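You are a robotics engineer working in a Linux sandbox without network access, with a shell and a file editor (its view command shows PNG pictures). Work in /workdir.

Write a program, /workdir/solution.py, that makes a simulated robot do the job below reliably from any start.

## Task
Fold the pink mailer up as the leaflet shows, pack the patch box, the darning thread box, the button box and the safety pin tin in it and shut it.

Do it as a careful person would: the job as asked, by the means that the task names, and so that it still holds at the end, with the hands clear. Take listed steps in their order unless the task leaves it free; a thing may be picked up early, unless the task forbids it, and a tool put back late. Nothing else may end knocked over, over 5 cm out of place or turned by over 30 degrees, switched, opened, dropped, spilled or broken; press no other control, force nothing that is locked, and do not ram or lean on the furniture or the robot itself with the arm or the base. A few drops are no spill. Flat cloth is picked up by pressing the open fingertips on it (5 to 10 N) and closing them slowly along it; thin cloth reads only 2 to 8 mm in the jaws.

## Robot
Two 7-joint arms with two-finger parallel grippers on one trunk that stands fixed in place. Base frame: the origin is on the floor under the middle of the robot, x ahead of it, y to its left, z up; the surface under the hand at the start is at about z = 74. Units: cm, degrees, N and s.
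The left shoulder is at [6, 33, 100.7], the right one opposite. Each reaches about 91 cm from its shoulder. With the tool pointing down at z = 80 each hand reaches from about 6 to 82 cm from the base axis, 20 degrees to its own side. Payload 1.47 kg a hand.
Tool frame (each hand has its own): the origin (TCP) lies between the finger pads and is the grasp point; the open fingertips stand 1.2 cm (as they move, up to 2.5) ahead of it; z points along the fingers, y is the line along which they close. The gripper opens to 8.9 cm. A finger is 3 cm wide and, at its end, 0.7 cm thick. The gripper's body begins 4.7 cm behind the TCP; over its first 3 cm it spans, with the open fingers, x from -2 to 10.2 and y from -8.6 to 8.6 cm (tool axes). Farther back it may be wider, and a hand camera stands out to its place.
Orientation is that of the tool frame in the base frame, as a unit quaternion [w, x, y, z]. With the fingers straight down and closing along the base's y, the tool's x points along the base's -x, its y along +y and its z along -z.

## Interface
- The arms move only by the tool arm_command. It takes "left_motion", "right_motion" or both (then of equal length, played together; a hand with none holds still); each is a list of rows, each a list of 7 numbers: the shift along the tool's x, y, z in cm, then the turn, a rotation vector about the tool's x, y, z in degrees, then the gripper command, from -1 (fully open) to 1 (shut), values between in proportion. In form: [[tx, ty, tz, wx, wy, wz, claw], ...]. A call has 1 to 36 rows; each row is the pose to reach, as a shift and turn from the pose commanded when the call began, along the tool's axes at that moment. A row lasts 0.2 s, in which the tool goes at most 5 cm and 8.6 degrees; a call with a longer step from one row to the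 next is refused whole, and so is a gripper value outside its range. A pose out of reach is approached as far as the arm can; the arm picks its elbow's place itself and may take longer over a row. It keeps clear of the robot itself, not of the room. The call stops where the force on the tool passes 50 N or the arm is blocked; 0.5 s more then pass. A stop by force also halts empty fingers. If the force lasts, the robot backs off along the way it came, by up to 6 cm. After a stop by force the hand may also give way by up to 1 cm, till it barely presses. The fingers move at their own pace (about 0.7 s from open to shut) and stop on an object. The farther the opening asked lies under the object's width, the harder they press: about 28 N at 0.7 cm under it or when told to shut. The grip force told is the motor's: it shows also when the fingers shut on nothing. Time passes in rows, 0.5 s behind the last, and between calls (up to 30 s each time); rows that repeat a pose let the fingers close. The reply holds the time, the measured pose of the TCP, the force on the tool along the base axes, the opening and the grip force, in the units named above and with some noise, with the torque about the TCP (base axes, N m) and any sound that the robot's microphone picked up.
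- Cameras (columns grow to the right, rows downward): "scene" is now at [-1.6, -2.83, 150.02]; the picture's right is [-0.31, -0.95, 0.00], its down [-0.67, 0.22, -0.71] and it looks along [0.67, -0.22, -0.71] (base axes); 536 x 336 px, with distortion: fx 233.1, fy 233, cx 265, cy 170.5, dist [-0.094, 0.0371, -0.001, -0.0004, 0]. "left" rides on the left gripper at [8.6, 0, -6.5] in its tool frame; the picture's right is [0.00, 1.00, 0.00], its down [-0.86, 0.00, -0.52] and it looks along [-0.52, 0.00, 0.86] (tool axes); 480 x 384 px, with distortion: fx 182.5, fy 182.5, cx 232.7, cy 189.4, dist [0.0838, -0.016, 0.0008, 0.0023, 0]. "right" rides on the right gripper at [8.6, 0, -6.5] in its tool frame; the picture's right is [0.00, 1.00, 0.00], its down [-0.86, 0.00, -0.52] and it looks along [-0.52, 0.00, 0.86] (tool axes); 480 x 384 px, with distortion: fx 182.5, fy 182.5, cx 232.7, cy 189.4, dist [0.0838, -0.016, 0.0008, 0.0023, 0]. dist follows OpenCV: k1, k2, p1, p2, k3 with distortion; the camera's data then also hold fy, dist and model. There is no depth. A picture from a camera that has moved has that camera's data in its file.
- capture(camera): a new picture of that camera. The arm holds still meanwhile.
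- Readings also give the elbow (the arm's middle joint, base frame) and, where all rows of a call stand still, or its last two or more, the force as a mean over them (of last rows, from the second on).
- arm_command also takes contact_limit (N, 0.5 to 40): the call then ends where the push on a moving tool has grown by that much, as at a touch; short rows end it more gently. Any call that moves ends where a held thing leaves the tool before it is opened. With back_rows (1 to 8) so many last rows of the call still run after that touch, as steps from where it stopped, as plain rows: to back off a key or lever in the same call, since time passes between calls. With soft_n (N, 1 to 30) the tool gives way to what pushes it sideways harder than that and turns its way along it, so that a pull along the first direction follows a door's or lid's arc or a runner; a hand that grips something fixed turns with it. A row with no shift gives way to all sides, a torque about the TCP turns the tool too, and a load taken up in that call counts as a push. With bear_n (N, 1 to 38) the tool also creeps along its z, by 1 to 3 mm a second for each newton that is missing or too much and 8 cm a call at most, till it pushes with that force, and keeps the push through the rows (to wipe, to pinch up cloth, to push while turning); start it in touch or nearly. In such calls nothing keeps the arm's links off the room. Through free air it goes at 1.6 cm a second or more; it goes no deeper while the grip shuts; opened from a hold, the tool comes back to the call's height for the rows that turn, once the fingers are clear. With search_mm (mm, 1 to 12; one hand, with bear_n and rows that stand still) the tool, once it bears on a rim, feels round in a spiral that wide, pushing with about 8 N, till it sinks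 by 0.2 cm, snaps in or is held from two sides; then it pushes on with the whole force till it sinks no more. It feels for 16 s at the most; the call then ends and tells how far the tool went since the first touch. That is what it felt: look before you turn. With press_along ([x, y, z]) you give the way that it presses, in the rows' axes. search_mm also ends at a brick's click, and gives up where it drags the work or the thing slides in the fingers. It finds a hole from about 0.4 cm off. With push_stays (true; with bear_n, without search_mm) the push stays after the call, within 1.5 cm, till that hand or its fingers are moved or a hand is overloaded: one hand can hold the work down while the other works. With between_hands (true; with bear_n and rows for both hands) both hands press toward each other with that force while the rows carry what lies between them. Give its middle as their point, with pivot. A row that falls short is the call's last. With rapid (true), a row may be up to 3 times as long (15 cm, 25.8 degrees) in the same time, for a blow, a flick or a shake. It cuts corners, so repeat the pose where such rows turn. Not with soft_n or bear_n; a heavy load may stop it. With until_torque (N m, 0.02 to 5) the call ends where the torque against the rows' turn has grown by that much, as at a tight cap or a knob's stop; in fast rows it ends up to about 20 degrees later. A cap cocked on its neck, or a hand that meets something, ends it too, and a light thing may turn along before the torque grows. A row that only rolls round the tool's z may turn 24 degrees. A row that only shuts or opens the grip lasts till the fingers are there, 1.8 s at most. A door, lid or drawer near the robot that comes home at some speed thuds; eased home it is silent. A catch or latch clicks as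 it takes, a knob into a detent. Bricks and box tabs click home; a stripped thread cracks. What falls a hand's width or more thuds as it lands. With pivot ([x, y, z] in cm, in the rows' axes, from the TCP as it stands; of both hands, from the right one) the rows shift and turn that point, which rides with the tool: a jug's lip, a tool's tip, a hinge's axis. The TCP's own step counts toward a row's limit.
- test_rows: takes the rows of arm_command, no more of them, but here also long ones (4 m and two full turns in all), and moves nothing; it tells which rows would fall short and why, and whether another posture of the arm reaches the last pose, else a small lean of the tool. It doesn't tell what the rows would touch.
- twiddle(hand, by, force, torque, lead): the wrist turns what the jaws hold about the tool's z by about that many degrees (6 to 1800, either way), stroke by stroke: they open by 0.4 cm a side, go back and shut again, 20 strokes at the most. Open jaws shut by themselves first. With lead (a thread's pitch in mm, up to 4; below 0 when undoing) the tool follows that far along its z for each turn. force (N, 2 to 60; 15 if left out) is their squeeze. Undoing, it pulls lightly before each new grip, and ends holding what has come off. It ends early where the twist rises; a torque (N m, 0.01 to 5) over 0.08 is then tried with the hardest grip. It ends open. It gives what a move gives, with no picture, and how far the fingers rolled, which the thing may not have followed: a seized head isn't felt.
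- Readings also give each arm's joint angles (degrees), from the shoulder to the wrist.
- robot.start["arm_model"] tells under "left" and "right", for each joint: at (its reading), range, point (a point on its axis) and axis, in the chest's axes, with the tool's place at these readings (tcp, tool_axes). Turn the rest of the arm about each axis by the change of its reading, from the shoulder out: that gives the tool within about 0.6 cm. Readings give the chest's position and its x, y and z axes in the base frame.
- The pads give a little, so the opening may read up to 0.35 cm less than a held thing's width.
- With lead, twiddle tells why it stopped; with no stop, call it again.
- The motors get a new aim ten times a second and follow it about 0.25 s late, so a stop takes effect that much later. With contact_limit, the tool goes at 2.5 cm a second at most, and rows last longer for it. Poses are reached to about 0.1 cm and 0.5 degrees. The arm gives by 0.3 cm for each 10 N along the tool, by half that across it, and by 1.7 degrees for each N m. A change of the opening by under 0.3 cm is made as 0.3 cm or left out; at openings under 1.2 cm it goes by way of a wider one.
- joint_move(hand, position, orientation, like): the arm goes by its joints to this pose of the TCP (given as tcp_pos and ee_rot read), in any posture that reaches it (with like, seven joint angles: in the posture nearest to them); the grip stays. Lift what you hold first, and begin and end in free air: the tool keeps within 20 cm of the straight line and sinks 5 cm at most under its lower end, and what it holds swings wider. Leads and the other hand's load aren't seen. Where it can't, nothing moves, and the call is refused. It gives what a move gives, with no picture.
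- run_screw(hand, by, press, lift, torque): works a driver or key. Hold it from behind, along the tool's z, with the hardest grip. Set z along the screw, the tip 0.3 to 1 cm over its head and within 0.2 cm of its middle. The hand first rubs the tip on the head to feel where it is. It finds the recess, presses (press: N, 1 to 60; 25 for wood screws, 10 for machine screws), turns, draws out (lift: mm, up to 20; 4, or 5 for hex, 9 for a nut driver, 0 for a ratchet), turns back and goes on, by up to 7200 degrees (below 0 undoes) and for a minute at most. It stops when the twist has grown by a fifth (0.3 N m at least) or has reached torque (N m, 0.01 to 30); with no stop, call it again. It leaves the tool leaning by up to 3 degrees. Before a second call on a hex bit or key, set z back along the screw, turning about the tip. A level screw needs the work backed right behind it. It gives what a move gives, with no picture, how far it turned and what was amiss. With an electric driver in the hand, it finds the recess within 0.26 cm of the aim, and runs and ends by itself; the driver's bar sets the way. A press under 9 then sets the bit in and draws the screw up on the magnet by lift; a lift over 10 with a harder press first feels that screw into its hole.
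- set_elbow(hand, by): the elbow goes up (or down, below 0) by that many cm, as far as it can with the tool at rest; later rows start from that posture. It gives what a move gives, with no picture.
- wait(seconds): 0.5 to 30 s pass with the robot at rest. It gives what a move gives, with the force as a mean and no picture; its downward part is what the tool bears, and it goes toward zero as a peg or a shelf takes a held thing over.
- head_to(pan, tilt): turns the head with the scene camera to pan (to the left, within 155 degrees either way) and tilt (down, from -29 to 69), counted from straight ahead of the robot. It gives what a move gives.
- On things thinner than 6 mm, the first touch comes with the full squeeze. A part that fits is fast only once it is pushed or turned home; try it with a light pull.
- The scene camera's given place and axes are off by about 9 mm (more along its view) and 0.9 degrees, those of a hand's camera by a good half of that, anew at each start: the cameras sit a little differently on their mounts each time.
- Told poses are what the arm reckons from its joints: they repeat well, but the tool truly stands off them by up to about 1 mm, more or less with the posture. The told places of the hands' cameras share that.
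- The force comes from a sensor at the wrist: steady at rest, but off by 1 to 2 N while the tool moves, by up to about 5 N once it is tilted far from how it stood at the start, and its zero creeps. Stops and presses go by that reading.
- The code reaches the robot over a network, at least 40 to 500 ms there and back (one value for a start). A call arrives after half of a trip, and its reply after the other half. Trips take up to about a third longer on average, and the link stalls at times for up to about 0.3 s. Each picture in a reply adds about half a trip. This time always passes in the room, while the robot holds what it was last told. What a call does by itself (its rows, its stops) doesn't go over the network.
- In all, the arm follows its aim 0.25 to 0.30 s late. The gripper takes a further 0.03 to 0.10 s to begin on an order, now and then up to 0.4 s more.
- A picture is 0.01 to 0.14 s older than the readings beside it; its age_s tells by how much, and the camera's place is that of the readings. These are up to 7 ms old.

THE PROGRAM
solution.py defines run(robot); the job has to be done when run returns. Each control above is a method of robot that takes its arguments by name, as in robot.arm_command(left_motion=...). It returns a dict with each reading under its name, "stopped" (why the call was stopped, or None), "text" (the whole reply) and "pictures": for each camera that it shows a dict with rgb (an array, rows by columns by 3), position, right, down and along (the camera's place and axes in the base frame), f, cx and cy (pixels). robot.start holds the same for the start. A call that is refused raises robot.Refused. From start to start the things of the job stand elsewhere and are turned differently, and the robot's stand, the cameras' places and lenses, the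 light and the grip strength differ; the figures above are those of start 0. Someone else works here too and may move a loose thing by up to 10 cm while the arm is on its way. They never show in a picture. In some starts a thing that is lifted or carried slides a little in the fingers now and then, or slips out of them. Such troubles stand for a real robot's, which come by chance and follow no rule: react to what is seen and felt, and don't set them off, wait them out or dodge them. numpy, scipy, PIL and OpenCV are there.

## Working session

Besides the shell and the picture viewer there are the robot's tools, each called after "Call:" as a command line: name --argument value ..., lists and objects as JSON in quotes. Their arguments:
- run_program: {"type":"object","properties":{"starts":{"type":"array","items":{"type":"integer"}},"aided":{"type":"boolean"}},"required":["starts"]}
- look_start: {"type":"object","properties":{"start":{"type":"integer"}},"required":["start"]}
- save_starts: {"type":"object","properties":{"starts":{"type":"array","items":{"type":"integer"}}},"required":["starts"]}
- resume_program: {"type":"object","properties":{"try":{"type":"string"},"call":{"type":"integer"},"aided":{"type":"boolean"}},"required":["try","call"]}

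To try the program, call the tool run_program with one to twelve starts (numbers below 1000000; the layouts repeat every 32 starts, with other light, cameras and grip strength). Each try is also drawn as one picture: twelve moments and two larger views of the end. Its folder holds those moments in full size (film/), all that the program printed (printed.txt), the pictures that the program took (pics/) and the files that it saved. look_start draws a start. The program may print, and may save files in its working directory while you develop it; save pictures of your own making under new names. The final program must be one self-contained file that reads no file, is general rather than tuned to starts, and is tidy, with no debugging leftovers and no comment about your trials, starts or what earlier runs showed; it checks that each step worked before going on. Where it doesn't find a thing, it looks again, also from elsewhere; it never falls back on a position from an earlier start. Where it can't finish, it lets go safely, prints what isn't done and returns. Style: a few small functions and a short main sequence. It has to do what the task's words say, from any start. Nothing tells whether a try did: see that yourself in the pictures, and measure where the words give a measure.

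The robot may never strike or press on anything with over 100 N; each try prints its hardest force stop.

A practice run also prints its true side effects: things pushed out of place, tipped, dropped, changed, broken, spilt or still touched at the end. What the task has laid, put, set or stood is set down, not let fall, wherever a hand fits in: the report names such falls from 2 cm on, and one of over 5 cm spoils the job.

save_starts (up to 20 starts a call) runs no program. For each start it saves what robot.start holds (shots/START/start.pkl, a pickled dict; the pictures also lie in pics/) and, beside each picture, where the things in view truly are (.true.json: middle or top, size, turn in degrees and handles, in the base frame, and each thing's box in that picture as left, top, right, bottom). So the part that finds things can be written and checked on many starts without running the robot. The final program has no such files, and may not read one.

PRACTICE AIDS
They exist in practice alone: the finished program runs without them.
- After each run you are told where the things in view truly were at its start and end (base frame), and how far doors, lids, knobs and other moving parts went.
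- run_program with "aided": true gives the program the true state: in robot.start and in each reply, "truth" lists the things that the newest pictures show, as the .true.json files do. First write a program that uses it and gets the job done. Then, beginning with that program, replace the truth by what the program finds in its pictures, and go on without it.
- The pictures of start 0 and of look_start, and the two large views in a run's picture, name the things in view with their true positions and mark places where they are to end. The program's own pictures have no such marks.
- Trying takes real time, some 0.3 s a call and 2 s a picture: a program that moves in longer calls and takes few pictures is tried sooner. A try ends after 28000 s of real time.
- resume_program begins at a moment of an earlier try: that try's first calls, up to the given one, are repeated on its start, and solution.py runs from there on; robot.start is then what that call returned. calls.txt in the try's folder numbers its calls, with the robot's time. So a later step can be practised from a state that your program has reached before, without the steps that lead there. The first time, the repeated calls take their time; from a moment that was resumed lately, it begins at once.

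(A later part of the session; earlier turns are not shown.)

Call:
run_program --starts '[3024,3025,3026,3027,3028,3029,3030,3031,3044,3045,3046,3047]'

```text
start 3024: the program ran to its end; ended at 782 s after 391 calls; force stops 0; side effects: none; picture: runs/090_start3024/film.png
truly, at the start (base frame, cm): pink mailer middle [50.7, -16.0, 74.2], turned -137.0 degrees; patch box middle [58.2, 23.4, 74.8], turned -105.0 degrees; pink mailer inside top [50.9, -16.2, 74.3], turned -137.0 degrees; darning thread box middle [42.5, -45.4, 74.8], turned -52.0 degrees; button box middle [42.9, 21.3, 74.8], turned 102.0 degrees; safety pin tin middle [53.6, -43.0, 74.8], turned -27.0 degrees; pink mailer left front ear middle [52.9, -1.8, 74.2], turned to -0.0 degrees (shut 90.0, open 0.0); pink mailer front wall middle [44.6, -9.4, 74.2], turned to -0.0 degrees (shut 90.0, open 0.0); pink mailer right back ear middle [48.4, -30.1, 74.2], turned to -0.0 degrees (shut 90.0, open 0.0); pink mailer right lid wing middle [54.6, -36.4, 74.2], turned to -0.0 degrees (shut 90.0, open 0.0); pink mailer right inner wall middle [34.9, -30.5, 74.2], turned to -0.0 degrees (shut 90.0, open 0.0); pink mailer right wall top middle [37.9, -27.8, 74.2], turned to -0.0 degrees (shut 90.0, open 0.0); pink mailer left outer wall middle [60.3, -7.0, 74.2], turned to -0.0 degrees (shut 90.0, open 0.0); pink mailer right outer wall middle [41.0, -24.9, 74.2], turned to -0.0 degrees (shut 90.0, open 0.0); pink mailer left wall top middle [63.4, -4.2, 74.2], turned to 0.0 degrees (shut 90.0, open 0.0); pink mailer left inner wall middle [66.4, -1.4, 74.2], turned to 0.0 degrees (shut 90.0, open 0.0)
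truly, at the end (base frame, cm): pink mailer middle [46.1, -10.9, 74.1], turned -99.0 degrees; patch box middle [46.9, 1.2, 74.8], turned 172.0 degrees; pink mailer inside top [46.4, -11.0, 74.3], turned -99.0 degrees; darning thread box middle [42.5, -45.4, 74.8], turned -52.0 degrees; button box middle [42.9, 21.3, 74.8], turned 102.0 degrees; safety pin tin middle [53.6, -43.0, 74.8], turned -27.0 degrees; pink mailer right wall top middle [44.6, -19.8, 81.8], turned to 90.6 degrees (shut 90.0, open 0.0); pink mailer left lid wing middle [53.0, -0.9, 86.7], turned to 0.3 degrees (shut 90.0, open 0.0); pink mailer left wall top middle [47.5, -2.0, 81.9], turned to 89.0 degrees (shut 90.0, open 0.0); pink mailer right lid wing middle [49.5, -22.7, 86.7], turned to 0.1 degrees (shut 90.0, open 0.0); pink mailer right outer wall middle [44.6, -20.2, 78.0], turned to 89.6 degrees (shut 90.0, open 0.0); pink mailer left outer wall middle [47.5, -1.7, 78.0], turned to 89.6 degrees (shut 90.0, open 0.0); pink mailer right inner wall middle [44.7, -19.5, 78.1], turned to 88.9 degrees (shut 90.0, open 0.0); pink mailer left inner wall middle [47.4, -2.4, 78.1], turned to 90.4 degrees (shut 90.0, open 0.0); pink mailer left back ear middle [50.3, -2.5, 77.9], turned to 89.5 degrees (shut 90.0, open 0.0); pink mailer tuck flap middle [51.4, -11.8, 95.3], turned to -0.5 degrees (shut 90.0, open 0.0)
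truly, parts that move: pink mailer left front ear turns from 90 (shut) to 0 (open) degrees: -0 at the start, -24.9 to 150.8 on the way, 89.5 at the end; pink mailer front wall turns from 90 (shut) to 0 (open) degrees: -0 at the start, -0 to 147.3 on the way, 90.2 at the end; pink mailer right back ear turns from 90 (shut) to 0 (open) degrees: -0 at the start, -71.1 to 144.1 on the way, 89.5 at the end; pink mailer right lid wing turns from 90 (shut) to 0 (open) degrees: -0 at the start, -0 to 0.1 on the way, 0.1 at the end; pink mailer right inner wall turns from 90 (shut) to 0 (open) degrees: -0 at the start, -0 to 109.5 on the way, 88.9 at the end; pink mailer right wall top turns from 90 (shut) to 0 (open) degrees: -0 at the start, -0.9 to 97.9 on the way, 90.6 at the end; pink mailer left outer wall turns from 90 (shut) to 0 (open) degrees: -0 at the start, -0 to 90.3 on the way, 89.6 at the end; pink mailer right outer wall turns from 90 (shut) to 0 (open) degrees: -0 at the start, -0 to 90.3 on the way, 89.6 at the end
An item slipped out of the fingers.
Trouble trying to pack the patch box: it is not in the box.
Trouble trying to pack the patch box: it is not where it was.
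Trouble trying to pack the patch box: it is not where it was.
Trouble trying to pack the patch box: it is not where it was.
Trouble trying to pack the patch box: it is not where it was.
Trouble trying to pack the patch box: it is not where it was.
Not done: pack the patch box; pack the darning thread box; pack the button box; pack the safety pin tin; fold the left wing; fold the right wing; fold the tuck flap; clear the hands; shut the lid

start 3025: the program ran to its end; ended at 889 s after 425 calls; force stops 0; side effects: none; picture: runs/090_start3025/film.png
truly, at the start (base frame, cm): pink mailer middle [51.8, -5.0, 74.1], turned -90.0 degrees; patch box middle [60.6, 33.1, 74.8], turned 17.0 degrees; pink mailer inside top [52.2, -5.0, 74.3], turned -90.0 degrees; darning thread box middle [49.6, -35.6, 74.8], turned -172.0 degrees; button box middle [47.4, 32.9, 74.8], turned 1.0 degrees; safety pin tin middle [60.4, -34.4, 74.8], turned -56.0 degrees; pink mailer right front ear middle [43.0, -16.3, 74.1], turned to -0.0 degrees (shut 90.0, open 0.0); pink mailer right outer wall middle [51.8, -18.2, 74.1], turned to -0.0 degrees (shut 90.0, open 0.0); pink mailer right wall top middle [51.8, -22.4, 74.1], turned to 0.0 degrees (shut 90.0, open 0.0); pink mailer front wall middle [42.8, -5.0, 74.1], turned to -0.0 degrees (shut 90.0, open 0.0); pink mailer right inner wall middle [51.8, -26.5, 74.1], turned to 0.0 degrees (shut 90.0, open 0.0); pink mailer left front ear middle [42.9, 6.3, 74.1], turned to -0.0 degrees (shut 90.0, open 0.0); pink mailer left wall top middle [51.8, 12.4, 74.1], turned to 0.0 degrees (shut 90.0, open 0.0); pink mailer left inner wall middle [51.8, 16.5, 74.1], turned to 0.0 degrees (shut 90.0, open 0.0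); pink mailer left outer wall middle [51.8, 8.2, 74.1], turned to -0.0 degrees (shut 90.0, open 0.0); pink mailer right back ear middle [60.7, -16.3, 74.1], turned to 0.0 degrees (shut 90.0, open 0.0)
truly, at the end (base frame, cm): pink mailer right wall top middle [45.9, -10.0, 81.9], turned to 88.9 degrees (shut 90.0, open 0.0); pink mailer left wall top middle [47.7, 7.9, 81.9], turned to 87.9 degrees (shut 90.0, open 0.0); pink mailer right outer wall middle [45.9, -10.4, 78.0], turned to 89.7 degrees (shut 90.0, open 0.0); pink mailer right lid wing middle [46.3, -9.1, 78.8], turned to 92.6 degrees (shut 90.0, open 0.0); pink mailer left outer wall middle [47.8, 8.2, 78.0], turned to 89.7 degrees (shut 90.0, open 0.0); pink mailer left lid wing middle [47.9, 6.9, 78.8], turned to 93.1 degrees (shut 90.0, open 0.0); pink mailer lid middle [46.9, -1.1, 81.7], turned to 91.2 degrees (shut 90.0, open 0.0); pink mailer front wall middle [41.7, -0.5, 78.0], turned to 89.3 degrees (shut 90.0, open 0.0); pink mailer tuck flap middle [42.0, -0.6, 78.0], turned to 88.5 degrees (shut 90.0, open 0.0); pink mailer back wall middle [51.9, -1.6, 78.0], turned to 91.0 degrees (shut 90.0, open 0.0)
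truly, parts that move: pink mailer right front ear turns from 90 (shut) to 0 (open) degrees: -0 at the start, -24.8 to 149.7 on the way, 89.5 at the end; pink mailer right outer wall turns from 90 (shut) to 0 (open) degrees: -0 at the start, -0 to 90.3 on the way, 89.7 at the end; pink mailer right wall top turns from 90 (shut) to 0 (open) degrees: 0 at the start, -0.9 to 97.9 on the way, 88.9 at the end; pink mailer front wall turns from 90 (shut) to 0 (open) degrees: -0 at the start, -0 to 147.2 on the way, 89.3 at the end; pink mailer right inner wall turns from 90 (shut) to 0 (open) degrees: 0 at the start, 0 to 109.5 on the way, 90.6 at the end; pink mailer left front ear turns from 90 (shut) to 0 (open) degrees: -0 at the start, -24.8 to 151.6 on the way, 89.5 at the end; pink mailer left wall top turns from 90 (shut) to 0 (open) degrees: 0 at the start, 0 to 96.1 on the way, 87.9 at the end; pink mailer left inner wall turns from 90 (shut) to 0 (open) degrees: 0 at the start, 0 to 109.7 on the way, 91.5 at the end
The mailer is folded, packed and shut.

start 3026: the program ran to its end; ended at 1046 s after 484 calls; force stops 0; side effects: none; picture: runs/090_start3026/film.png
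truly, at the start (base frame, cm): pink mailer middle [68.7, 1.2, 74.1], turned 52.0 degrees; patch box middle [66.4, 39.7, 74.8], turned 4.0 degrees; pink mailer inside top [68.4, 1.5, 74.3], turned 52.0 degrees; darning thread box middle [56.1, -38.0, 74.8], turned 40.0 degrees; button box middle [48.2, 43.6, 74.8], turned 57.0 degrees; safety pin tin middle [68.5, -38.6, 74.8], turned -67.0 degrees; pink mailer tuck flap middle [47.9, 17.4, 74.1], turned to -0.0 degrees (shut 90.0, open 0.0); pink mailer lid middle [54.6, 12.2, 74.1], turned to -0.0 degrees (shut 90.0, open 0.0); pink mailer left lid wing middle [47.9, 3.4, 74.1], turned to 0.0 degrees (shut 90.0, open 0.0); pink mailer right lid wing middle [61.5, 20.8, 74.1], turned to 0.0 degrees (shut 90.0, open 0.0); pink mailer left inner wall middle [55.5, -15.7, 74.1], turned to 0.0 degrees (shut 90.0, open 0.0); pink mailer left wall top middle [58.0, -12.5, 74.1], turned to 0.0 degrees (shut 90.0, open 0.0); pink mailer back wall middle [61.6, 6.8, 74.1], turned to -0.0 degrees (shut 90.0, open 0.0); pink mailer left back ear middle [54.8, -2.2, 74.1], turned to 0.0 degrees (shut 90.0, open 0.0); pink mailer left outer wall middle [60.6, -9.2, 74.1], turned to -0.0 degrees (shut 90.0, open 0.0); pink mailer right back ear middle [68.6, 15.6, 74.1], turned to 0.0 degrees (shut 90.0, open 0.0)
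truly, at the end (base frame, cm): pink mailer right wall top middle [50.0, -9.0, 81.9], turned to 88.6 degrees (shut 90.0, open 0.0); pink mailer left wall top middle [50.1, 9.0, 81.9], turned to 88.7 degrees (shut 90.0, open 0.0); pink mailer right outer wall middle [50.0, -9.4, 78.0], turned to 89.7 degrees (shut 90.0, open 0.0); pink mailer right lid wing middle [50.3, -8.1, 78.8], turned to 93.1 degrees (shut 90.0, open 0.0); pink mailer right inner wall middle [50.0, -8.6, 78.1], turned to 90.9 degrees (shut 90.0, open 0.0); pink mailer left outer wall middle [50.1, 9.3, 78.0], turned to 89.7 degrees (shut 90.0, open 0.0); pink mailer left lid wing middle [50.4, 8.1, 78.8], turned to 91.6 degrees (shut 90.0, open 0.0); pink mailer lid middle [50.1, 0.0, 81.6], turned to 91.4 degrees (shut 90.0, open 0.0); pink mailer front wall middle [44.9, 0.0, 78.0], turned to 89.3 degrees (shut 90.0, open 0.0); pink mailer tuck flap middle [45.2, 0.0, 77.9], turned to 88.3 degrees (shut 90.0, open 0.0); pink mailer back wall middle [55.2, 0.0, 78.0], turned to 91.0 degrees (shut 90.0, open 0.0)
truly, parts that move: pink mailer tuck flap turns from 90 (shut) to 0 (open) degrees: -0 at the start, -0 to 125.8 on the way, 88.3 at the end; pink mailer lid turns from 90 (shut) to 0 (open) degrees: -0 at the start, -0.7 to 91.5 on the way, 91.4 at the end; pink mailer left lid wing turns from 90 (shut) to 0 (open) degrees: 0 at the start, 0 to 158.3 on the way, 91.6 at the end; pink mailer right lid wing turns from 90 (shut) to 0 (open) degrees: 0 at the start, 0 to 161.7 on the way, 93.1 at the end; pink mailer left inner wall turns from 90 (shut) to 0 (open) degrees: 0 at the start, 0 to 110 on the way, 90.8 at the end; pink mailer left wall top turns from 90 (shut) to 0 (open)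 degrees: 0 at the start, 0 to 97.7 on the way, 88.7 at the end; pink mailer back wall turns from 90 (shut) to 0 (open) degrees: -0 at the start, -0 to 160 on the way, 91 at the end; pink mailer left back ear turns from 90 (shut) to 0 (open) degrees: 0 at the start, -68.9 to 147.6 on the way, 89.5 at the end
The mailer is folded, packed and shut.

start 3027: the program ran to its end; ended at 812 s after 407 calls; force stops 0; side effects: none; picture: runs/090_start3027/film.png
truly, at the start (base frame, cm): pink mailer middle [46.8, 5.0, 74.1], turned -90.0 degrees; patch box middle [56.3, 35.4, 74.8], turned 68.0 degrees; pink mailer inside top [47.2, 5.0, 74.3], turned -90.0 degrees; darning thread box middle [42.7, -28.8, 74.8], turned -16.0 degrees; button box middle [43.4, 37.6, 74.8], turned 9.0 degrees; safety pin tin middle [53.8, -26.6, 74.8], turned 160.0 degrees; pink mailer right wall top middle [46.8, -12.4, 74.1], turned to 0.0 degrees (shut 90.0, open 0.0); pink mailer right inner wall middle [46.8, -16.5, 74.1], turned to 0.0 degrees (shut 90.0, open 0.0); pink mailer right outer wall middle [46.8, -8.2, 74.1], turned to -0.0 degrees (shut 90.0, open 0.0); pink mailer right front ear middle [38.0, -6.3, 74.1], turned to -0.0 degrees (shut 90.0, open 0.0); pink mailer right back ear middle [55.7, -6.3, 74.1], turned to 0.0 degrees (shut 90.0, open 0.0); pink mailer left inner wall middle [46.8, 26.5, 74.1], turned to 0.0 degrees (shut 90.0, open 0.0); pink mailer left wall top middle [46.8, 22.4, 74.1], turned to 0.0 degrees (shut 90.0, open 0.0); pink mailer front wall middle [37.8, 5.0, 74.1], turned to -0.0 degrees (shut 90.0, open 0.0); pink mailer left outer wall middle [46.8, 18.2, 74.1], turned to -0.0 degrees (shut 90.0, open 0.0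); pink mailer right lid wing middle [64.5, -6.0, 74.1], turned to 0.0 degrees (shut 90.0, open 0.0)
truly, at the end (base frame, cm): pink mailer right wall top middle [46.6, -6.5, 81.8], turned to 90.6 degrees (shut 90.0, open 0.0); pink mailer left wall top middle [47.8, 11.5, 81.9], turned to 88.9 degrees (shut 90.0, open 0.0); pink mailer right front ear middle [43.7, -6.3, 77.9], turned to 89.5 degrees (shut 90.0, open 0.0); pink mailer right outer wall middle [46.6, -6.8, 78.0], turned to 89.7 degrees (shut 90.0, open 0.0); pink mailer right lid wing middle [47.0, -5.6, 78.8], turned to 92.5 degrees (shut 90.0, open 0.0); pink mailer left outer wall middle [47.9, 11.8, 78.0], turned to 89.7 degrees (shut 90.0, open 0.0); pink mailer left lid wing middle [48.0, 10.6, 78.8], turned to 92.3 degrees (shut 90.0, open 0.0); pink mailer lid middle [47.2, 2.5, 81.6], turned to 91.4 degrees (shut 90.0, open 0.0); pink mailer front wall middle [42.0, 2.9, 78.0], turned to 89.3 degrees (shut 90.0, open 0.0); pink mailer tuck flap middle [42.3, 2.8, 77.9], turned to 88.3 degrees (shut 90.0, open 0.0); pink mailer back wall middle [52.3, 2.2, 78.0], turned to 91.0 degrees (shut 90.0, open 0.0)
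truly, parts that move: pink mailer right wall top turns from 90 (shut) to 0 (open) degrees: 0 at the start, -0.8 to 98 on the way, 90.6 at the end; pink mailer right inner wall turns from 90 (shut) to 0 (open) degrees: 0 at the start, 0 to 107.3 on the way, 88.8 at the end; pink mailer right outer wall turns from 90 (shut) to 0 (open) degrees: -0 at the start, -0 to 90.3 on the way, 89.7 at the end; pink mailer right front ear turns from 90 (shut) to 0 (open) degrees: -0 at the start, -22.1 to 151.7 on the way, 89.5 at the end; pink mailer right back ear turns from 90 (shut) to 0 (open) degrees: 0 at the start, -67.7 to 147.4 on the way, 89.5 at the end; pink mailer left inner wall turns from 90 (shut) to 0 (open) degrees: 0 at the start, -0.1 to 101.8 on the way, 90.5 at the end; pink mailer left wall top turns from 90 (shut) to 0 (open) degrees: 0 at the start, 0 to 95.3 on the way, 88.9 at the end; pink mailer front wall turns from 90 (shut) to 0 (open) degrees: -0 at the start, -0 to 146.3 on the way, 89.3 at the end
The mailer is folded, packed and shut.

start 3028: the program ran to its end; ended at 787 s after 399 calls; force stops 0; side effects: none; picture: runs/090_start3028/film.png
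truly, at the start (base frame, cm): pink mailer middle [46.8, 0.0, 74.1], turned -90.0 degrees; patch box middle [53.9, 31.8, 74.8], turned 95.0 degrees; pink mailer inside top [47.2, 0.0, 74.3], turned -90.0 degrees; darning thread box middle [45.4, -39.1, 74.8], turned 116.0 degrees; button box middle [42.6, 39.4, 74.8], turned -50.0 degrees; safety pin tin middle [59.6, -31.6, 74.8], turned -107.0 degrees; pink mailer right wall top middle [46.8, -17.4, 74.1], turned to 0.0 degrees (shut 90.0, open 0.0); pink mailer right outer wall middle [46.8, -13.2, 74.1], turned to -0.0 degrees (shut 90.0, open 0.0); pink mailer right inner wall middle [46.8, -21.5, 74.1], turned to 0.0 degrees (shut 90.0, open 0.0); pink mailer right front ear middle [38.0, -11.3, 74.1], turned to -0.0 degrees (shut 90.0, open 0.0); pink mailer right back ear middle [55.7, -11.3, 74.1], turned to 0.0 degrees (shut 90.0, open 0.0); pink mailer front wall middle [37.8, 0.0, 74.1], turned to -0.0 degrees (shut 90.0, open 0.0); pink mailer back wall middle [55.8, 0.0, 74.1], turned to -0.0 degrees (shut 90.0, open 0.0); pink mailer left wall top middle [46.8, 17.4, 74.1], turned to 0.0 degrees (shut 90.0, open 0.0); pink mailer left inner wall middle [46.8, 21.5, 74.1], turned to 0.0 degrees (shut 90.0, open 0.0); pink mailer left outer wall middle [46.8, 13.2, 74.1], turned to -0.0 degrees (shut 90.0, open 0.0)
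truly, at the end (base frame, cm): pink mailer right wall top middle [46.3, -9.8, 81.9], turned to 88.4 degrees (shut 90.0, open 0.0); pink mailer left wall top middle [47.5, 8.2, 81.9], turned to 87.2 degrees (shut 90.0, open 0.0); pink mailer right front ear middle [43.4, -9.6, 77.9], turned to 89.5 degrees (shut 90.0, open 0.0); pink mailer right outer wall middle [46.2, -10.1, 78.0], turned to 89.7 degrees (shut 90.0, open 0.0); pink mailer right lid wing middle [46.6, -9.0, 78.8], turned to 90.4 degrees (shut 90.0, open 0.0); pink mailer left outer wall middle [47.5, 8.5, 78.0], turned to 89.7 degrees (shut 90.0, open 0.0); pink mailer left lid wing middle [47.7, 7.2, 78.8], turned to 93.1 degrees (shut 90.0, open 0.0); pink mailer left inner wall middle [47.4, 7.8, 78.1], turned to 92.2 degrees (shut 90.0, open 0.0); pink mailer lid middle [46.9, -0.8, 81.6], turned to 91.5 degrees (shut 90.0, open 0.0); pink mailer front wall middle [41.7, -0.5, 78.0], turned to 89.3 degrees (shut 90.0, open 0.0); pink mailer tuck flap middle [42.0, -0.5, 77.9], turned to 88.2 degrees (shut 90.0, open 0.0); pink mailer back wall middle [51.9, -1.1, 78.0], turned to 91.0 degrees (shut 90.0, open 0.0)
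truly, parts that move: pink mailer right wall top turns from 90 (shut) to 0 (open) degrees: 0 at the start, -1 to 97.9 on the way, 88.4 at the end; pink mailer right outer wall turns from 90 (shut) to 0 (open) degrees: -0 at the start, -0.1 to 90.3 on the way, 89.7 at the end; pink mailer right inner wall turns from 90 (shut) to 0 (open) degrees: 0 at the start, 0 to 109.9 on the way, 91 at the end; pink mailer right front ear turns from 90 (shut) to 0 (open) degrees: -0 at the start, -25 to 145.2 on the way, 89.5 at the end; pink mailer right back ear turns from 90 (shut) to 0 (open) degrees: 0 at the start, -70.1 to 145.5 on the way, 89.5 at the end; pink mailer front wall turns from 90 (shut) to 0 (open) degrees: -0 at the start, -0 to 147.3 on the way, 89.3 at the end; pink mailer back wall turns from 90 (shut) to 0 (open) degrees: -0 at the start, -0 to 160.4 on the way, 91 at the end; pink mailer left wall top turns from 90 (shut) to 0 (open) degrees: 0 at the start, 0 to 97.9 on the way, 87.2 at the end
The mailer is folded, packed and shut.

start 3029: the program ran to its end; ended at 968 s after 413 calls; force stops 0; side effects: none; picture: runs/090_start3029/film.png
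truly, at the start (base frame, cm): pink mailer middle [51.8, -10.0, 74.1], turned -90.0 degrees; patch box middle [63.7, 20.9, 74.8], turned 4.0 degrees; pink mailer inside top [52.2, -10.0, 74.3], turned -90.0 degrees; darning thread box middle [50.2, -44.9, 74.8], turned -98.0 degrees; button box middle [45.7, 22.4, 74.8], turned 156.0 degrees; safety pin tin middle [60.5, -39.3, 74.8], turned 83.0 degrees; pink mailer left inner wall middle [51.8, 11.5, 74.1], turned to 0.0 degrees (shut 90.0, open 0.0); pink mailer left wall top middle [51.8, 7.4, 74.1], turned to 0.0 degrees (shut 90.0, open 0.0); pink mailer left front ear middle [42.9, 1.3, 74.1], turned to -0.0 degrees (shut 90.0, open 0.0); pink mailer left outer wall middle [51.8, 3.2, 74.1], turned to -0.0 degrees (shut 90.0, open 0.0); pink mailer left back ear middle [60.7, 1.3, 74.1], turned to 0.0 degrees (shut 90.0, open 0.0); pink mailer right inner wall middle [51.8, -31.5, 74.1], turned to 0.0 degrees (shut 90.0, open 0.0); pink mailer front wall middle [42.8, -10.0, 74.1], turned to -0.0 degrees (shut 90.0, open 0.0); pink mailer right wall top middle [51.8, -27.4, 74.1], turned to 0.0 degrees (shut 90.0, open 0.0); pink mailer right front ear middle [42.9, -21.3, 74.1], turned to -0.0 degrees (shut 90.0, open 0.0); pink mailer right outer wall middle [51.8, -23.2, 74.1], turned to -0.0 degrees (shut 90.0, open 0.0)
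truly, at the end (base frame, cm): pink mailer right wall top middle [44.9, -18.0, 81.9], turned to 86.4 degrees (shut 90.0, open 0.0); pink mailer left wall top middle [46.7, -0.1, 81.9], turned to 90.1 degrees (shut 90.0, open 0.0); pink mailer right outer wall middle [44.9, -18.4, 78.0], turned to 89.7 degrees (shut 90.0, open 0.0); pink mailer right lid wing middle [45.3, -17.1, 78.8], turned to 93.3 degrees (shut 90.0, open 0.0); pink mailer right inner wall middle [45.0, -17.7, 78.1], turned to 93.0 degrees (shut 90.0, open 0.0); pink mailer left outer wall middle [46.7, 0.2, 78.0], turned to 89.7 degrees (shut 90.0, open 0.0); pink mailer left lid wing middle [46.9, -1.1, 78.8], turned to 93.6 degrees (shut 90.0, open 0.0); pink mailer lid middle [45.8, -9.1, 81.6], turned to 91.5 degrees (shut 90.0, open 0.0); pink mailer front wall middle [40.6, -8.5, 78.0], turned to 89.3 degrees (shut 90.0, open 0.0); pink mailer tuck flap middle [40.9, -8.6, 77.9], turned to 88.2 degrees (shut 90.0, open 0.0); pink mailer back wall middle [50.9, -9.6, 78.0], turned to 91.0 degrees (shut 90.0, open 0.0)
truly, parts that move: pink mailer left inner wall turns from 90 (shut) to 0 (open) degrees: 0 at the start, -0.1 to 110.8 on the way, 89.4 at the end; pink mailer left wall top turns from 90 (shut) to 0 (open) degrees: 0 at the start, 0 to 97.3 on the way, 90.1 at the end; pink mailer left front ear turns from 90 (shut) to 0 (open) degrees: -0 at the start, -25.7 to 151 on the way, 89.5 at the end; pink mailer left outer wall turns from 90 (shut) to 0 (open) degrees: -0 at the start, -0 to 90.3 on the way, 89.7 at the end; pink mailer left back ear turns from 90 (shut) to 0 (open) degrees: 0 at the start, -69.1 to 147.3 on the way, 89.5 at the end; pink mailer right inner wall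 turns from 90 (shut) to 0 (open) degrees: 0 at the start, 0 to 109.9 on the way, 93 at the end; pink mailer front wall turns from 90 (shut) to 0 (open) degrees: -0 at the start, -0.1 to 147.6 on the way, 89.3 at the end; pink mailer right wall top turns from 90 (shut) to 0 (open) degrees: 0 at the start, -0.9 to 98 on the way, 86.4 at the end
The mailer is folded, packed and shut.

start 3030: the program ran to its end; ended at 860 s after 449 calls; force stops 0; side effects: none; picture: runs/090_start3030/film.png
truly, at the start (base frame, cm): pink mailer middle [51.8, -5.0, 74.1], turned -90.0 degrees; patch box middle [64.2, 24.2, 74.8], turned 174.0 degrees; pink mailer inside top [52.2, -5.0, 74.3], turned -90.0 degrees; darning thread box middle [46.0, -41.1, 74.8], turned 8.0 degrees; button box middle [53.5, 26.6, 74.8], turned 51.0 degrees; safety pin tin middle [62.4, -41.4, 74.8], turned 85.0 degrees; pink mailer left front ear middle [42.9, 6.3, 74.1], turned to -0.0 degrees (shut 90.0, open 0.0); pink mailer left wall top middle [51.8, 12.4, 74.1], turned to 0.0 degrees (shut 90.0, open 0.0); pink mailer left inner wall middle [51.8, 16.5, 74.1], turned to 0.0 degrees (shut 90.0, open 0.0); pink mailer left outer wall middle [51.8, 8.2, 74.1], turned to -0.0 degrees (shut 90.0, open 0.0); pink mailer left back ear middle [60.6, 6.3, 74.1], turned to 0.0 degrees (shut 90.0, open 0.0); pink mailer front wall middle [42.8, -5.0, 74.1], turned to -0.0 degrees (shut 90.0, open 0.0); pink mailer right front ear middle [43.0, -16.3, 74.1], turned to -0.0 degrees (shut 90.0, open 0.0); pink mailer right outer wall middle [51.8, -18.2, 74.1], turned to -0.0 degrees (shut 90.0, open 0.0); pink mailer right wall top middle [51.8, -22.4, 74.1], turned to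 0.0 degrees (shut 90.0, open 0.0); pink mailer right inner wall middle [51.8, -26.5, 74.1], turned to 0.0 degrees (shut 90.0, open 0.0)
truly, at the end (base frame, cm): pink mailer right wall top middle [47.7, -18.0, 81.9], turned to 88.8 degrees (shut 90.0, open 0.0); pink mailer left wall top middle [47.7, 0.0, 81.9], turned to 85.1 degrees (shut 90.0, open 0.0); pink mailer right outer wall middle [47.7, -18.4, 78.0], turned to 89.7 degrees (shut 90.0, open 0.0); pink mailer right lid wing middle [48.0, -17.1, 78.8], turned to 91.2 degrees (shut 90.0, open 0.0); pink mailer left outer wall middle [47.7, 0.3, 78.0], turned to 89.7 degrees (shut 90.0, open 0.0); pink mailer right inner wall middle [47.7, -17.6, 78.1], turned to 90.7 degrees (shut 90.0, open 0.0); pink mailer left lid wing middle [48.0, -0.9, 78.8], turned to 91.6 degrees (shut 90.0, open 0.0); pink mailer left inner wall middle [47.7, -0.4, 78.1], turned to 94.3 degrees (shut 90.0, open 0.0); pink mailer lid middle [47.7, -9.0, 81.6], turned to 91.5 degrees (shut 90.0, open 0.0); pink mailer front wall middle [42.5, -9.0, 78.0], turned to 89.3 degrees (shut 90.0, open 0.0); pink mailer tuck flap middle [42.8, -9.0, 77.9], turned to 88.2 degrees (shut 90.0, open 0.0); pink mailer back wall middle [52.8, -9.0, 78.0], turned to 91.0 degrees (shut 90.0, open 0.0)
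truly, parts that move: pink mailer left front ear turns from 90 (shut) to 0 (open) degrees: -0 at the start, -23.2 to 151.3 on the way, 89.5 at the end; pink mailer left wall top turns from 90 (shut) to 0 (open) degrees: 0 at the start, 0 to 93.5 on the way, 85.1 at the end; pink mailer left inner wall turns from 90 (shut) to 0 (open) degrees: 0 at the start, 0 to 110.1 on the way, 94.3 at the end; pink mailer left outer wall turns from 90 (shut) to 0 (open) degrees: -0 at the start, -0 to 90.3 on the way, 89.7 at the end; pink mailer left back ear turns from 90 (shut) to 0 (open) degrees: 0 at the start, -68.2 to 144.5 on the way, 89.5 at the end; pink mailer front wall turns from 90 (shut) to 0 (open) degrees: -0 at the start, -0 to 146.6 on the way, 89.3 at the end; pink mailer right front ear turns from 90 (shut) to 0 (open) degrees: -0 at the start, -23.2 to 145.3 on the way, 89.5 at the end; pink mailer right outer wall turns from 90 (shut) to 0 (open) degrees: -0 at the start, -0 to 90.1 on the way, 89.7 at the end
An item slipped out of the fingers.
Trouble trying to pack the button box: it is not in the box.
The mailer is folded, packed and shut.

start 3031: the program ran to its end; ended at 860 s after 417 calls; force stops 0; side effects: none; picture: runs/090_start3031/film.png
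truly, at the start (base frame, cm): pink mailer middle [56.7, 0.3, 74.1], turned -87.0 degrees; patch box middle [66.5, 31.0, 74.8], turned -105.0 degrees; pink mailer inside top [57.1, 0.3, 74.3], turned -87.0 degrees; darning thread box middle [51.4, -31.1, 74.8], turned 80.0 degrees; button box middle [54.3, 37.2, 74.8], turned -113.0 degrees; safety pin tin middle [65.7, -32.3, 74.8], turned 137.0 degrees; pink mailer left front ear middle [47.3, 11.1, 74.1], turned to -0.0 degrees (shut 90.0, open 0.0); pink mailer left inner wall middle [55.6, 21.7, 74.1], turned to 0.0 degrees (shut 90.0, open 0.0); pink mailer left wall top middle [55.8, 17.6, 74.1], turned to 0.0 degrees (shut 90.0, open 0.0); pink mailer left outer wall middle [56.0, 13.5, 74.1], turned to -0.0 degrees (shut 90.0, open 0.0); pink mailer front wall middle [47.8, -0.2, 74.1], turned to -0.0 degrees (shut 90.0, open 0.0); pink mailer right front ear middle [48.5, -11.4, 74.1], turned to -0.0 degrees (shut 90.0, open 0.0); pink mailer left back ear middle [65.0, 12.0, 74.1], turned to 0.0 degrees (shut 90.0, open 0.0); pink mailer right outer wall middle [57.4, -12.9, 74.1], turned to -0.0 degrees (shut 90.0, open 0.0); pink mailer right wall top middle [57.6, -17.1, 74.1], turned to 0.0 degrees (shut 90.0, open 0.0); pink mailer right inner wall middle [57.8, -21.2, 74.1], turned to 0.0 degrees (shut 90.0, open 0.0)
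truly, at the end (base frame, cm): pink mailer right wall top middle [49.6, -9.3, 81.9], turned to 89.0 degrees (shut 90.0, open 0.0); pink mailer left wall top middle [49.7, 8.8, 81.9], turned to 86.2 degrees (shut 90.0, open 0.0); pink mailer right outer wall middle [49.6, -9.6, 78.0], turned to 89.7 degrees (shut 90.0, open 0.0); pink mailer right lid wing middle [49.9, -8.4, 78.8], turned to 92.0 degrees (shut 90.0, open 0.0); pink mailer right inner wall middle [49.6, -8.9, 78.1], turned to 90.5 degrees (shut 90.0, open 0.0); pink mailer left outer wall middle [49.7, 9.1, 78.0], turned to 89.7 degrees (shut 90.0, open 0.0); pink mailer left lid wing middle [50.0, 7.8, 78.8], turned to 92.3 degrees (shut 90.0, open 0.0); pink mailer left inner wall middle [49.7, 8.4, 78.1], turned to 93.3 degrees (shut 90.0, open 0.0); pink mailer lid middle [49.7, -0.3, 81.6], turned to 91.5 degrees (shut 90.0, open 0.0); pink mailer front wall middle [44.5, -0.2, 78.0], turned to 89.3 degrees (shut 90.0, open 0.0); pink mailer tuck flap middle [44.8, -0.2, 77.9], turned to 88.2 degrees (shut 90.0, open 0.0); pink mailer back wall middle [54.7, -0.3, 78.0], turned to 91.0 degrees (shut 90.0, open 0.0)
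truly, parts that move: pink mailer left front ear turns from 90 (shut) to 0 (open) degrees: -0 at the start, -25.3 to 151.6 on the way, 89.5 at the end; pink mailer left inner wall turns from 90 (shut) to 0 (open) degrees: 0 at the start, 0 to 109.6 on the way, 93.3 at the end; pink mailer left wall top turns from 90 (shut) to 0 (open) degrees: 0 at the start, 0 to 97 on the way, 86.2 at the end; pink mailer left outer wall turns from 90 (shut) to 0 (open) degrees: -0 at the start, -0 to 90.3 on the way, 89.7 at the end; pink mailer front wall turns from 90 (shut) to 0 (open) degrees: -0 at the start, -0 to 147.4 on the way, 89.3 at the end; pink mailer right front ear turns from 90 (shut) to 0 (open) degrees: -0 at the start, -25.3 to 152.7 on the way, 89.5 at the end; pink mailer left back ear turns from 90 (shut) to 0 (open) degrees: 0 at the start, -69.8 to 145.4 on the way, 89.5 at the end; pink mailer right outer wall turns from 90 (shut) to 0 (open) degrees: -0 at the start, -0 to 90.3 on the way, 89.7 at the end
The mailer is folded, packed and shut.

start 3044: the program ran to its end; ended at 981 s after 467 calls; force stops 0; side effects: none; picture: runs/090_start3044/film.png
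truly, at the start (base frame, cm): pink mailer middle [51.7, 6.6, 74.1], turned -80.0 degrees; patch box middle [62.3, 30.4, 74.8], turned -113.0 degrees; pink mailer inside top [52.1, 6.7, 74.3], turned -80.0 degrees; darning thread box middle [47.5, -36.4, 74.8], turned -23.0 degrees; button box middle [49.6, 39.9, 74.8], turned -171.0 degrees; safety pin tin middle [63.5, -31.8, 74.8], turned 85.0 degrees; pink mailer right front ear middle [44.9, -6.0, 74.1], turned to -0.0 degrees (shut 90.0, open 0.0); pink mailer right wall top middle [54.7, -10.5, 74.1], turned to 0.0 degrees (shut 90.0, open 0.0); pink mailer right inner wall middle [55.4, -14.5, 74.1], turned to 0.0 degrees (shut 90.0, open 0.0); pink mailer right outer wall middle [54.0, -6.4, 74.1], turned to -0.0 degrees (shut 90.0, open 0.0); pink mailer left front ear middle [41.1, 16.2, 74.1], turned to -0.0 degrees (shut 90.0, open 0.0); pink mailer left wall top middle [48.8, 23.8, 74.1], turned to 0.0 degrees (shut 90.0, open 0.0); pink mailer left inner wall middle [48.1, 27.8, 74.1], turned to 0.0 degrees (shut 90.0, open 0.0); pink mailer left outer wall middle [49.5, 19.6, 74.1], turned to -0.0 degrees (shut 90.0, open 0.0); pink mailer front wall middle [42.9, 5.1, 74.1], turned to -0.0 degrees (shut 90.0, open 0.0); pink mailer right back ear middle [62.4, -3.0, 74.1], turned to 0.0 degrees (shut 90.0, open 0.0)
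truly, at the end (base frame, cm): pink mailer right wall top middle [46.1, -11.0, 81.9], turned to 89.4 degrees (shut 90.0, open 0.0); pink mailer left wall top middle [46.9, 7.0, 81.9], turned to 86.4 degrees (shut 90.0, open 0.0); pink mailer right outer wall middle [46.1, -11.3, 78.0], turned to 89.7 degrees (shut 90.0, open 0.0); pink mailer right lid wing middle [46.4, -10.0, 78.9], turned to 93.8 degrees (shut 90.0, open 0.0); pink mailer right inner wall middle [46.1, -10.6, 78.1], turned to 90.1 degrees (shut 90.0, open 0.0); pink mailer left outer wall middle [46.9, 7.4, 78.0], turned to 89.7 degrees (shut 90.0, open 0.0); pink mailer left lid wing middle [47.1, 6.1, 78.8], turned to 92.4 degrees (shut 90.0, open 0.0); pink mailer left inner wall middle [46.9, 6.6, 78.1], turned to 93.1 degrees (shut 90.0, open 0.0); pink mailer lid middle [46.5, -2.0, 81.7], turned to 91.0 degrees (shut 90.0, open 0.0); pink mailer front wall middle [41.3, -1.8, 78.0], turned to 89.3 degrees (shut 90.0, open 0.0); pink mailer tuck flap middle [41.6, -1.8, 78.0], turned to 88.7 degrees (shut 90.0, open 0.0); pink mailer back wall middle [51.6, -2.2, 78.0], turned to 91.0 degrees (shut 90.0, open 0.0)
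truly, parts that move: pink mailer right front ear turns from 90 (shut) to 0 (open) degrees: -0 at the start, -24.6 to 151 on the way, 89.5 at the end; pink mailer right wall top turns from 90 (shut) to 0 (open) degrees: 0 at the start, -0.9 to 98.1 on the way, 89.4 at the end; pink mailer right inner wall turns from 90 (shut) to 0 (open) degrees: 0 at the start, 0 to 109.2 on the way, 90.1 at the end; pink mailer right outer wall turns from 90 (shut) to 0 (open) degrees: -0 at the start, -0 to 90.3 on the way, 89.7 at the end; pink mailer left front ear turns from 90 (shut) to 0 (open) degrees: -0 at the start, -24.6 to 150.8 on the way, 89.5 at the end; pink mailer left wall top turns from 90 (shut) to 0 (open) degrees: 0 at the start, 0 to 94.1 on the way, 86.4 at the end; pink mailer left inner wall turns from 90 (shut) to 0 (open) degrees: 0 at the start, 0 to 109.9 on the way, 93.1 at the end; pink mailer left outer wall turns from 90 (shut) to 0 (open) degrees: -0 at the start, -0 to 90.3 on the way, 89.7 at the end
An item slipped out of the fingers.
Trouble trying to pack the safety pin tin: it is not in the box.
The mailer is folded, packed and shut.

start 3045: the program ran to its end; ended at 900 s after 525 calls; force stops 0; side effects: none; picture: runs/090_start3045/film.png
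truly, at the start (base frame, cm): pink mailer middle [46.8, -1.0, 74.1], turned -95.0 degrees; patch box middle [59.3, 31.0, 74.8], turned 140.0 degrees; pink mailer inside top [47.2, -1.1, 74.3], turned -95.0 degrees; darning thread box middle [43.5, -33.8, 74.8], turned -55.0 degrees; button box middle [47.7, 31.1, 74.8], turned 89.0 degrees; safety pin tin middle [54.9, -31.3, 74.8], turned -40.0 degrees; pink mailer right inner wall middle [45.0, -22.4, 74.1], turned to 0.0 degrees (shut 90.0, open 0.0); pink mailer right wall top middle [45.4, -18.4, 74.1], turned to 0.0 degrees (shut 90.0, open 0.0); pink mailer right outer wall middle [45.7, -14.2, 74.1], turned to -0.0 degrees (shut 90.0, open 0.0); pink mailer right back ear middle [54.7, -13.0, 74.1], turned to 0.0 degrees (shut 90.0, open 0.0); pink mailer right front ear middle [37.0, -11.5, 74.1], turned to -0.0 degrees (shut 90.0, open 0.0); pink mailer right lid wing middle [63.5, -13.5, 74.1], turned to 0.0 degrees (shut 90.0, open 0.0); pink mailer back wall middle [55.8, -1.8, 74.1], turned to -0.0 degrees (shut 90.0, open 0.0); pink mailer left front ear middle [38.9, 10.9, 74.1], turned to -0.0 degrees (shut 90.0, open 0.0); pink mailer front wall middle [37.9, -0.3, 74.1], turned to -0.0 degrees (shut 90.0, open 0.0); pink mailer left outer wall middle [47.9, 12.1, 74.1], turned to -0.0 degrees (shut 90.0, open 0.0)
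truly, at the end (base frame, cm): pink mailer middle [46.7, 1.3, 74.1], turned -104.0 degrees; patch box middle [47.0, 1.3, 75.1], turned -14.0 degrees; pink mailer inside top [47.1, 1.2, 74.3], turned -104.0 degrees; darning thread box middle [47.2, 1.1, 76.7], turned 166.0 degrees; button box middle [46.2, 13.5, 74.8], turned -13.0 degrees; safety pin tin middle [54.9, -31.3, 74.8], turned -40.0 degrees; pink mailer left wall top middle [48.9, 10.0, 81.9], turned to 88.6 degrees (shut 90.0, open 0.0); pink mailer right wall top middle [44.5, -7.5, 81.8], turned to 91.1 degrees (shut 90.0, open 0.0); pink mailer right lid wing middle [49.1, -10.7, 86.7], turned to 0.1 degrees (shut 90.0, open 0.0); pink mailer left lid wing middle [54.4, 10.7, 86.7], turned to 1.4 degrees (shut 90.0, open 0.0); pink mailer right outer wall middle [44.4, -7.8, 78.0], turned to 89.6 degrees (shut 90.0, open 0.0); pink mailer left outer wall middle [49.0, 10.4, 78.0], turned to 89.6 degrees (shut 90.0, open 0.0); pink mailer left inner wall middle [48.8, 9.7, 78.1], turned to 90.8 degrees (shut 90.0, open 0.0); pink mailer left back ear middle [51.7, 9.3, 77.8], turned to 89.5 degrees (shut 90.0, open 0.0); pink mailer tuck flap middle [52.0, 0.0, 95.3], turned to -0.7 degrees (shut 90.0, open 0.0); pink mailer lid middle [51.8, 0.0, 86.8], turned to -1.5 degrees (shut 90.0, open 0.0)
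truly, parts that move: pink mailer right inner wall turns from 90 (shut) to 0 (open) degrees: 0 at the start, 0 to 109.2 on the way, 88.3 at the end; pink mailer right wall top turns from 90 (shut) to 0 (open) degrees: 0 at the start, -0.9 to 97.9 on the way, 91.1 at the end; pink mailer right outer wall turns from 90 (shut) to 0 (open) degrees: -0 at the start, -0 to 90.3 on the way, 89.6 at the end; pink mailer right back ear turns from 90 (shut) to 0 (open) degrees: 0 at the start, -65.3 to 146.1 on the way, 89.5 at the end; pink mailer right front ear turns from 90 (shut) to 0 (open) degrees: -0 at the start, -25.5 to 149.2 on the way, 89.5 at the end; pink mailer right lid wing turns from 90 (shut) to 0 (open) degrees: 0 at the start, 0 to 0.1 on the way, 0.1 at the end; pink mailer back wall turns from 90 (shut) to 0 (open) degrees: -0 at the start, -0 to 159.7 on the way, 90.3 at the end; pink mailer left front ear turns from 90 (shut) to 0 (open) degrees: -0 at the start, -25.5 to 147.3 on the way, 89.5 at the end
Trouble trying to fold and latch the right side: the side wall is not between the fingers.
An item slipped out of the fingers.
Trouble trying to pack the darning thread box: it is not in the box.
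An item slipped out of the fingers.
Trouble trying to pack the button box: it is not in the box.
Trouble trying to pack the button box: it is not where it was.
Trouble trying to pack the button box: it is not where it was.
Trouble trying to pack the button box: it is not where it was.
Trouble trying to pack the button box: it is not where it was.
Trouble trying to pack the button box: it is not where it was.
Not done: pack the button box; pack the safety pin tin; fold the left wing; fold the right wing; fold the tuck flap; clear the hands; shut the lid

start 3046: the program ran to its end; ended at 904 s after 438 calls; force stops 1, the hardest at 50 N; side effects: none; picture: runs/090_start3046/film.png
truly, at the start (base frame, cm): pink mailer middle [51.8, -10.0, 74.1], turned -90.0 degrees; patch box middle [62.0, 20.5, 74.8], turned 78.0 degrees; pink mailer inside top [52.2, -10.0, 74.3], turned -90.0 degrees; darning thread box middle [51.5, -51.9, 74.8], turned 149.0 degrees; button box middle [51.7, 23.3, 74.8], turned 98.0 degrees; safety pin tin middle [62.5, -38.9, 74.8], turned 92.0 degrees; pink mailer right inner wall middle [51.8, -31.5, 74.1], turned to 0.0 degrees (shut 90.0, open 0.0); pink mailer right wall top middle [51.8, -27.4, 74.1], turned to 0.0 degrees (shut 90.0, open 0.0); pink mailer right outer wall middle [51.8, -23.2, 74.1], turned to -0.0 degrees (shut 90.0, open 0.0); pink mailer right back ear middle [60.7, -21.3, 74.1], turned to 0.0 degrees (shut 90.0, open 0.0); pink mailer right front ear middle [42.9, -21.3, 74.1], turned to -0.0 degrees (shut 90.0, open 0.0); pink mailer right lid wing middle [69.5, -21.0, 74.1], turned to 0.0 degrees (shut 90.0, open 0.0); pink mailer left front ear middle [42.9, 1.3, 74.1],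 turned to -0.0 degrees (shut 90.0, open 0.0); pink mailer back wall middle [60.8, -10.0, 74.1], turned to -0.0 degrees (shut 90.0, open 0.0); pink mailer left wall top middle [51.8, 7.4, 74.1], turned to 0.0 degrees (shut 90.0, open 0.0); pink mailer left outer wall middle [51.8, 3.2, 74.1], turned to -0.0 degrees (shut 90.0, open 0.0)
truly, at the end (base frame, cm): pink mailer right wall top middle [45.7, -19.3, 81.9], turned to 87.5 degrees (shut 90.0, open 0.0); pink mailer left wall top middle [47.8, -1.4, 81.9], turned to 86.5 degrees (shut 90.0, open 0.0); pink mailer right outer wall middle [45.7, -19.6, 78.0], turned to 89.7 degrees (shut 90.0, open 0.0); pink mailer right lid wing middle [46.1, -18.4, 78.8], turned to 93.0 degrees (shut 90.0, open 0.0); pink mailer right inner wall middle [45.8, -18.9, 78.1], turned to 92.0 degrees (shut 90.0, open 0.0); pink mailer left outer wall middle [47.8, -1.0, 78.0], turned to 89.7 degrees (shut 90.0, open 0.0); pink mailer left lid wing middle [47.9, -2.4, 78.8], turned to 93.5 degrees (shut 90.0, open 0.0); pink mailer left inner wall middle [47.7, -1.7, 78.1], turned to 93.0 degrees (shut 90.0, open 0.0); pink mailer lid middle [46.8, -10.3, 81.6], turned to 91.4 degrees (shut 90.0, open 0.0); pink mailer front wall middle [41.6, -9.7, 78.0], turned to 89.3 degrees (shut 90.0, open 0.0); pink mailer tuck flap middle [41.9, -9.8, 77.9], turned to 88.3 degrees (shut 90.0, open 0.0); pink mailer back wall middle [51.8, -10.9, 78.0], turned to 91.0 degrees (shut 90.0, open 0.0)
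truly, parts that move: pink mailer right inner wall turns from 90 (shut) to 0 (open) degrees: 0 at the start, 0 to 101.3 on the way, 92 at the end; pink mailer right wall top turns from 90 (shut) to 0 (open) degrees: 0 at the start, -0.9 to 98.1 on the way, 87.5 at the end; pink mailer right outer wall turns from 90 (shut) to 0 (open) degrees: -0 at the start, -0 to 90.3 on the way, 89.7 at the end; pink mailer right back ear turns from 90 (shut) to 0 (open) degrees: 0 at the start, -61.7 to 146.2 on the way, 89.5 at the end; pink mailer right front ear turns from 90 (shut) to 0 (open) degrees: -0 at the start, -23.5 to 150.8 on the way, 89.5 at the end; pink mailer right lid wing turns from 90 (shut) to 0 (open) degrees: 0 at the start, 0 to 161.9 on the way, 93 at the end; pink mailer left front ear turns from 90 (shut) to 0 (open) degrees: -0 at the start, -23.5 to 150.9 on the way, 89.5 at the end; pink mailer back wall turns from 90 (shut) to 0 (open) degrees: -0 at the start, -0 to 159.8 on the way, 91 at the end
Trouble trying to start the front crease: stopped in row 5 (right hand): the force on the tool passed its limit at 50 N (the readings are from after the stop); the commanded pose is now the measured one.
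The mailer is folded, packed and shut.

start 3047: the program ran to its end; ended at 864 s after 422 calls; force stops 0; side effects: none; picture: runs/090_start3047/film.png
truly, at the start (base frame, cm): pink mailer middle [56.8, 2.1, 74.1], turned -89.0 degrees; patch box middle [67.0, 30.9, 74.8], turned 92.0 degrees; pink mailer inside top [57.2, 2.1, 74.3], turned -89.0 degrees; darning thread box middle [57.6, -36.7, 74.8], turned 86.0 degrees; button box middle [55.1, 35.6, 74.8], turned 15.0 degrees; safety pin tin middle [68.9, -39.7, 74.8], turned 98.0 degrees; pink mailer left inner wall middle [56.5, 23.6, 74.1], turned to 0.0 degrees (shut 90.0, open 0.0); pink mailer left wall top middle [56.6, 19.5, 74.1], turned to 0.0 degrees (shut 90.0, open 0.0); pink mailer left front ear middle [47.8, 13.3, 74.1], turned to -0.0 degrees (shut 90.0, open 0.0); pink mailer right front ear middle [48.0, -9.3, 74.1], turned to -0.0 degrees (shut 90.0, open 0.0); pink mailer left outer wall middle [56.6, 15.3, 74.1], turned to -0.0 degrees (shut 90.0, open 0.0); pink mailer right wall top middle [56.9, -15.3, 74.1], turned to 0.0 degrees (shut 90.0, open 0.0); pink mailer right outer wall middle [56.9, -11.1, 74.1], turned to -0.0 degrees (shut 90.0, open 0.0); pink mailer right inner wall middle [57.0, -19.4, 74.1], turned to 0.0 degrees (shut 90.0, open 0.0); pink mailer front wall middle [47.8, 2.0, 74.1], turned to -0.0 degrees (shut 90.0, open 0.0); pink mailer left back ear middle [65.5, 13.5, 74.1], turned to 0.0 degrees (shut 90.0, open 0.0)
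truly, at the end (base frame, cm): pink mailer right wall top middle [50.9, -11.6, 81.9], turned to 86.6 degrees (shut 90.0, open 0.0); pink mailer left wall top middle [51.2, 6.4, 81.9], turned to 86.3 degrees (shut 90.0, open 0.0); pink mailer right outer wall middle [50.9, -11.9, 78.0], turned to 89.7 degrees (shut 90.0, open 0.0); pink mailer right lid wing middle [51.2, -10.7, 78.8], turned to 92.2 degrees (shut 90.0, open 0.0); pink mailer right inner wall middle [50.9, -11.2, 78.1], turned to 92.8 degrees (shut 90.0, open 0.0); pink mailer left outer wall middle [51.2, 6.8, 78.0], turned to 89.7 degrees (shut 90.0, open 0.0); pink mailer left lid wing middle [51.5, 5.6, 78.8], turned to 90.1 degrees (shut 90.0, open 0.0); pink mailer left inner wall middle [51.2, 6.0, 78.1], turned to 93.1 degrees (shut 90.0, open 0.0); pink mailer lid middle [51.1, -2.6, 81.6], turned to 91.5 degrees (shut 90.0, open 0.0); pink mailer front wall middle [45.9, -2.5, 78.0], turned to 89.3 degrees (shut 90.0, open 0.0); pink mailer tuck flap middle [46.2, -2.5, 77.9], turned to 88.2 degrees (shut 90.0, open 0.0); pink mailer back wall middle [56.2, -2.7, 78.0], turned to 91.0 degrees (shut 90.0, open 0.0)
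truly, parts that move: pink mailer left inner wall turns from 90 (shut) to 0 (open) degrees: 0 at the start, 0 to 110.9 on the way, 93.1 at the end; pink mailer left wall top turns from 90 (shut) to 0 (open) degrees: 0 at the start, 0 to 93.7 on the way, 86.3 at the end; pink mailer left front ear turns from 90 (shut) to 0 (open) degrees: -0 at the start, -25.3 to 146.3 on the way, 89.5 at the end; pink mailer right front ear turns from 90 (shut) to 0 (open) degrees: -0 at the start, -25.3 to 148.4 on the way, 89.5 at the end; pink mailer left outer wall turns from 90 (shut) to 0 (open) degrees: -0 at the start, -0 to 90.3 on the way, 89.7 at the end; pink mailer right wall top turns from 90 (shut) to 0 (open) degrees: 0 at the start, -0.9 to 98.1 on the way, 86.6 at the end; pink mailer right outer wall turns from 90 (shut) to 0 (open) degrees: -0 at the start, -0 to 90.3 on the way, 89.7 at the end; pink mailer right inner wall turns from 90 (shut) to 0 (open) degrees: 0 at the start, 0 to 110.5 on the way, 92.8 at the end
The mailer is folded, packed and shut.
```

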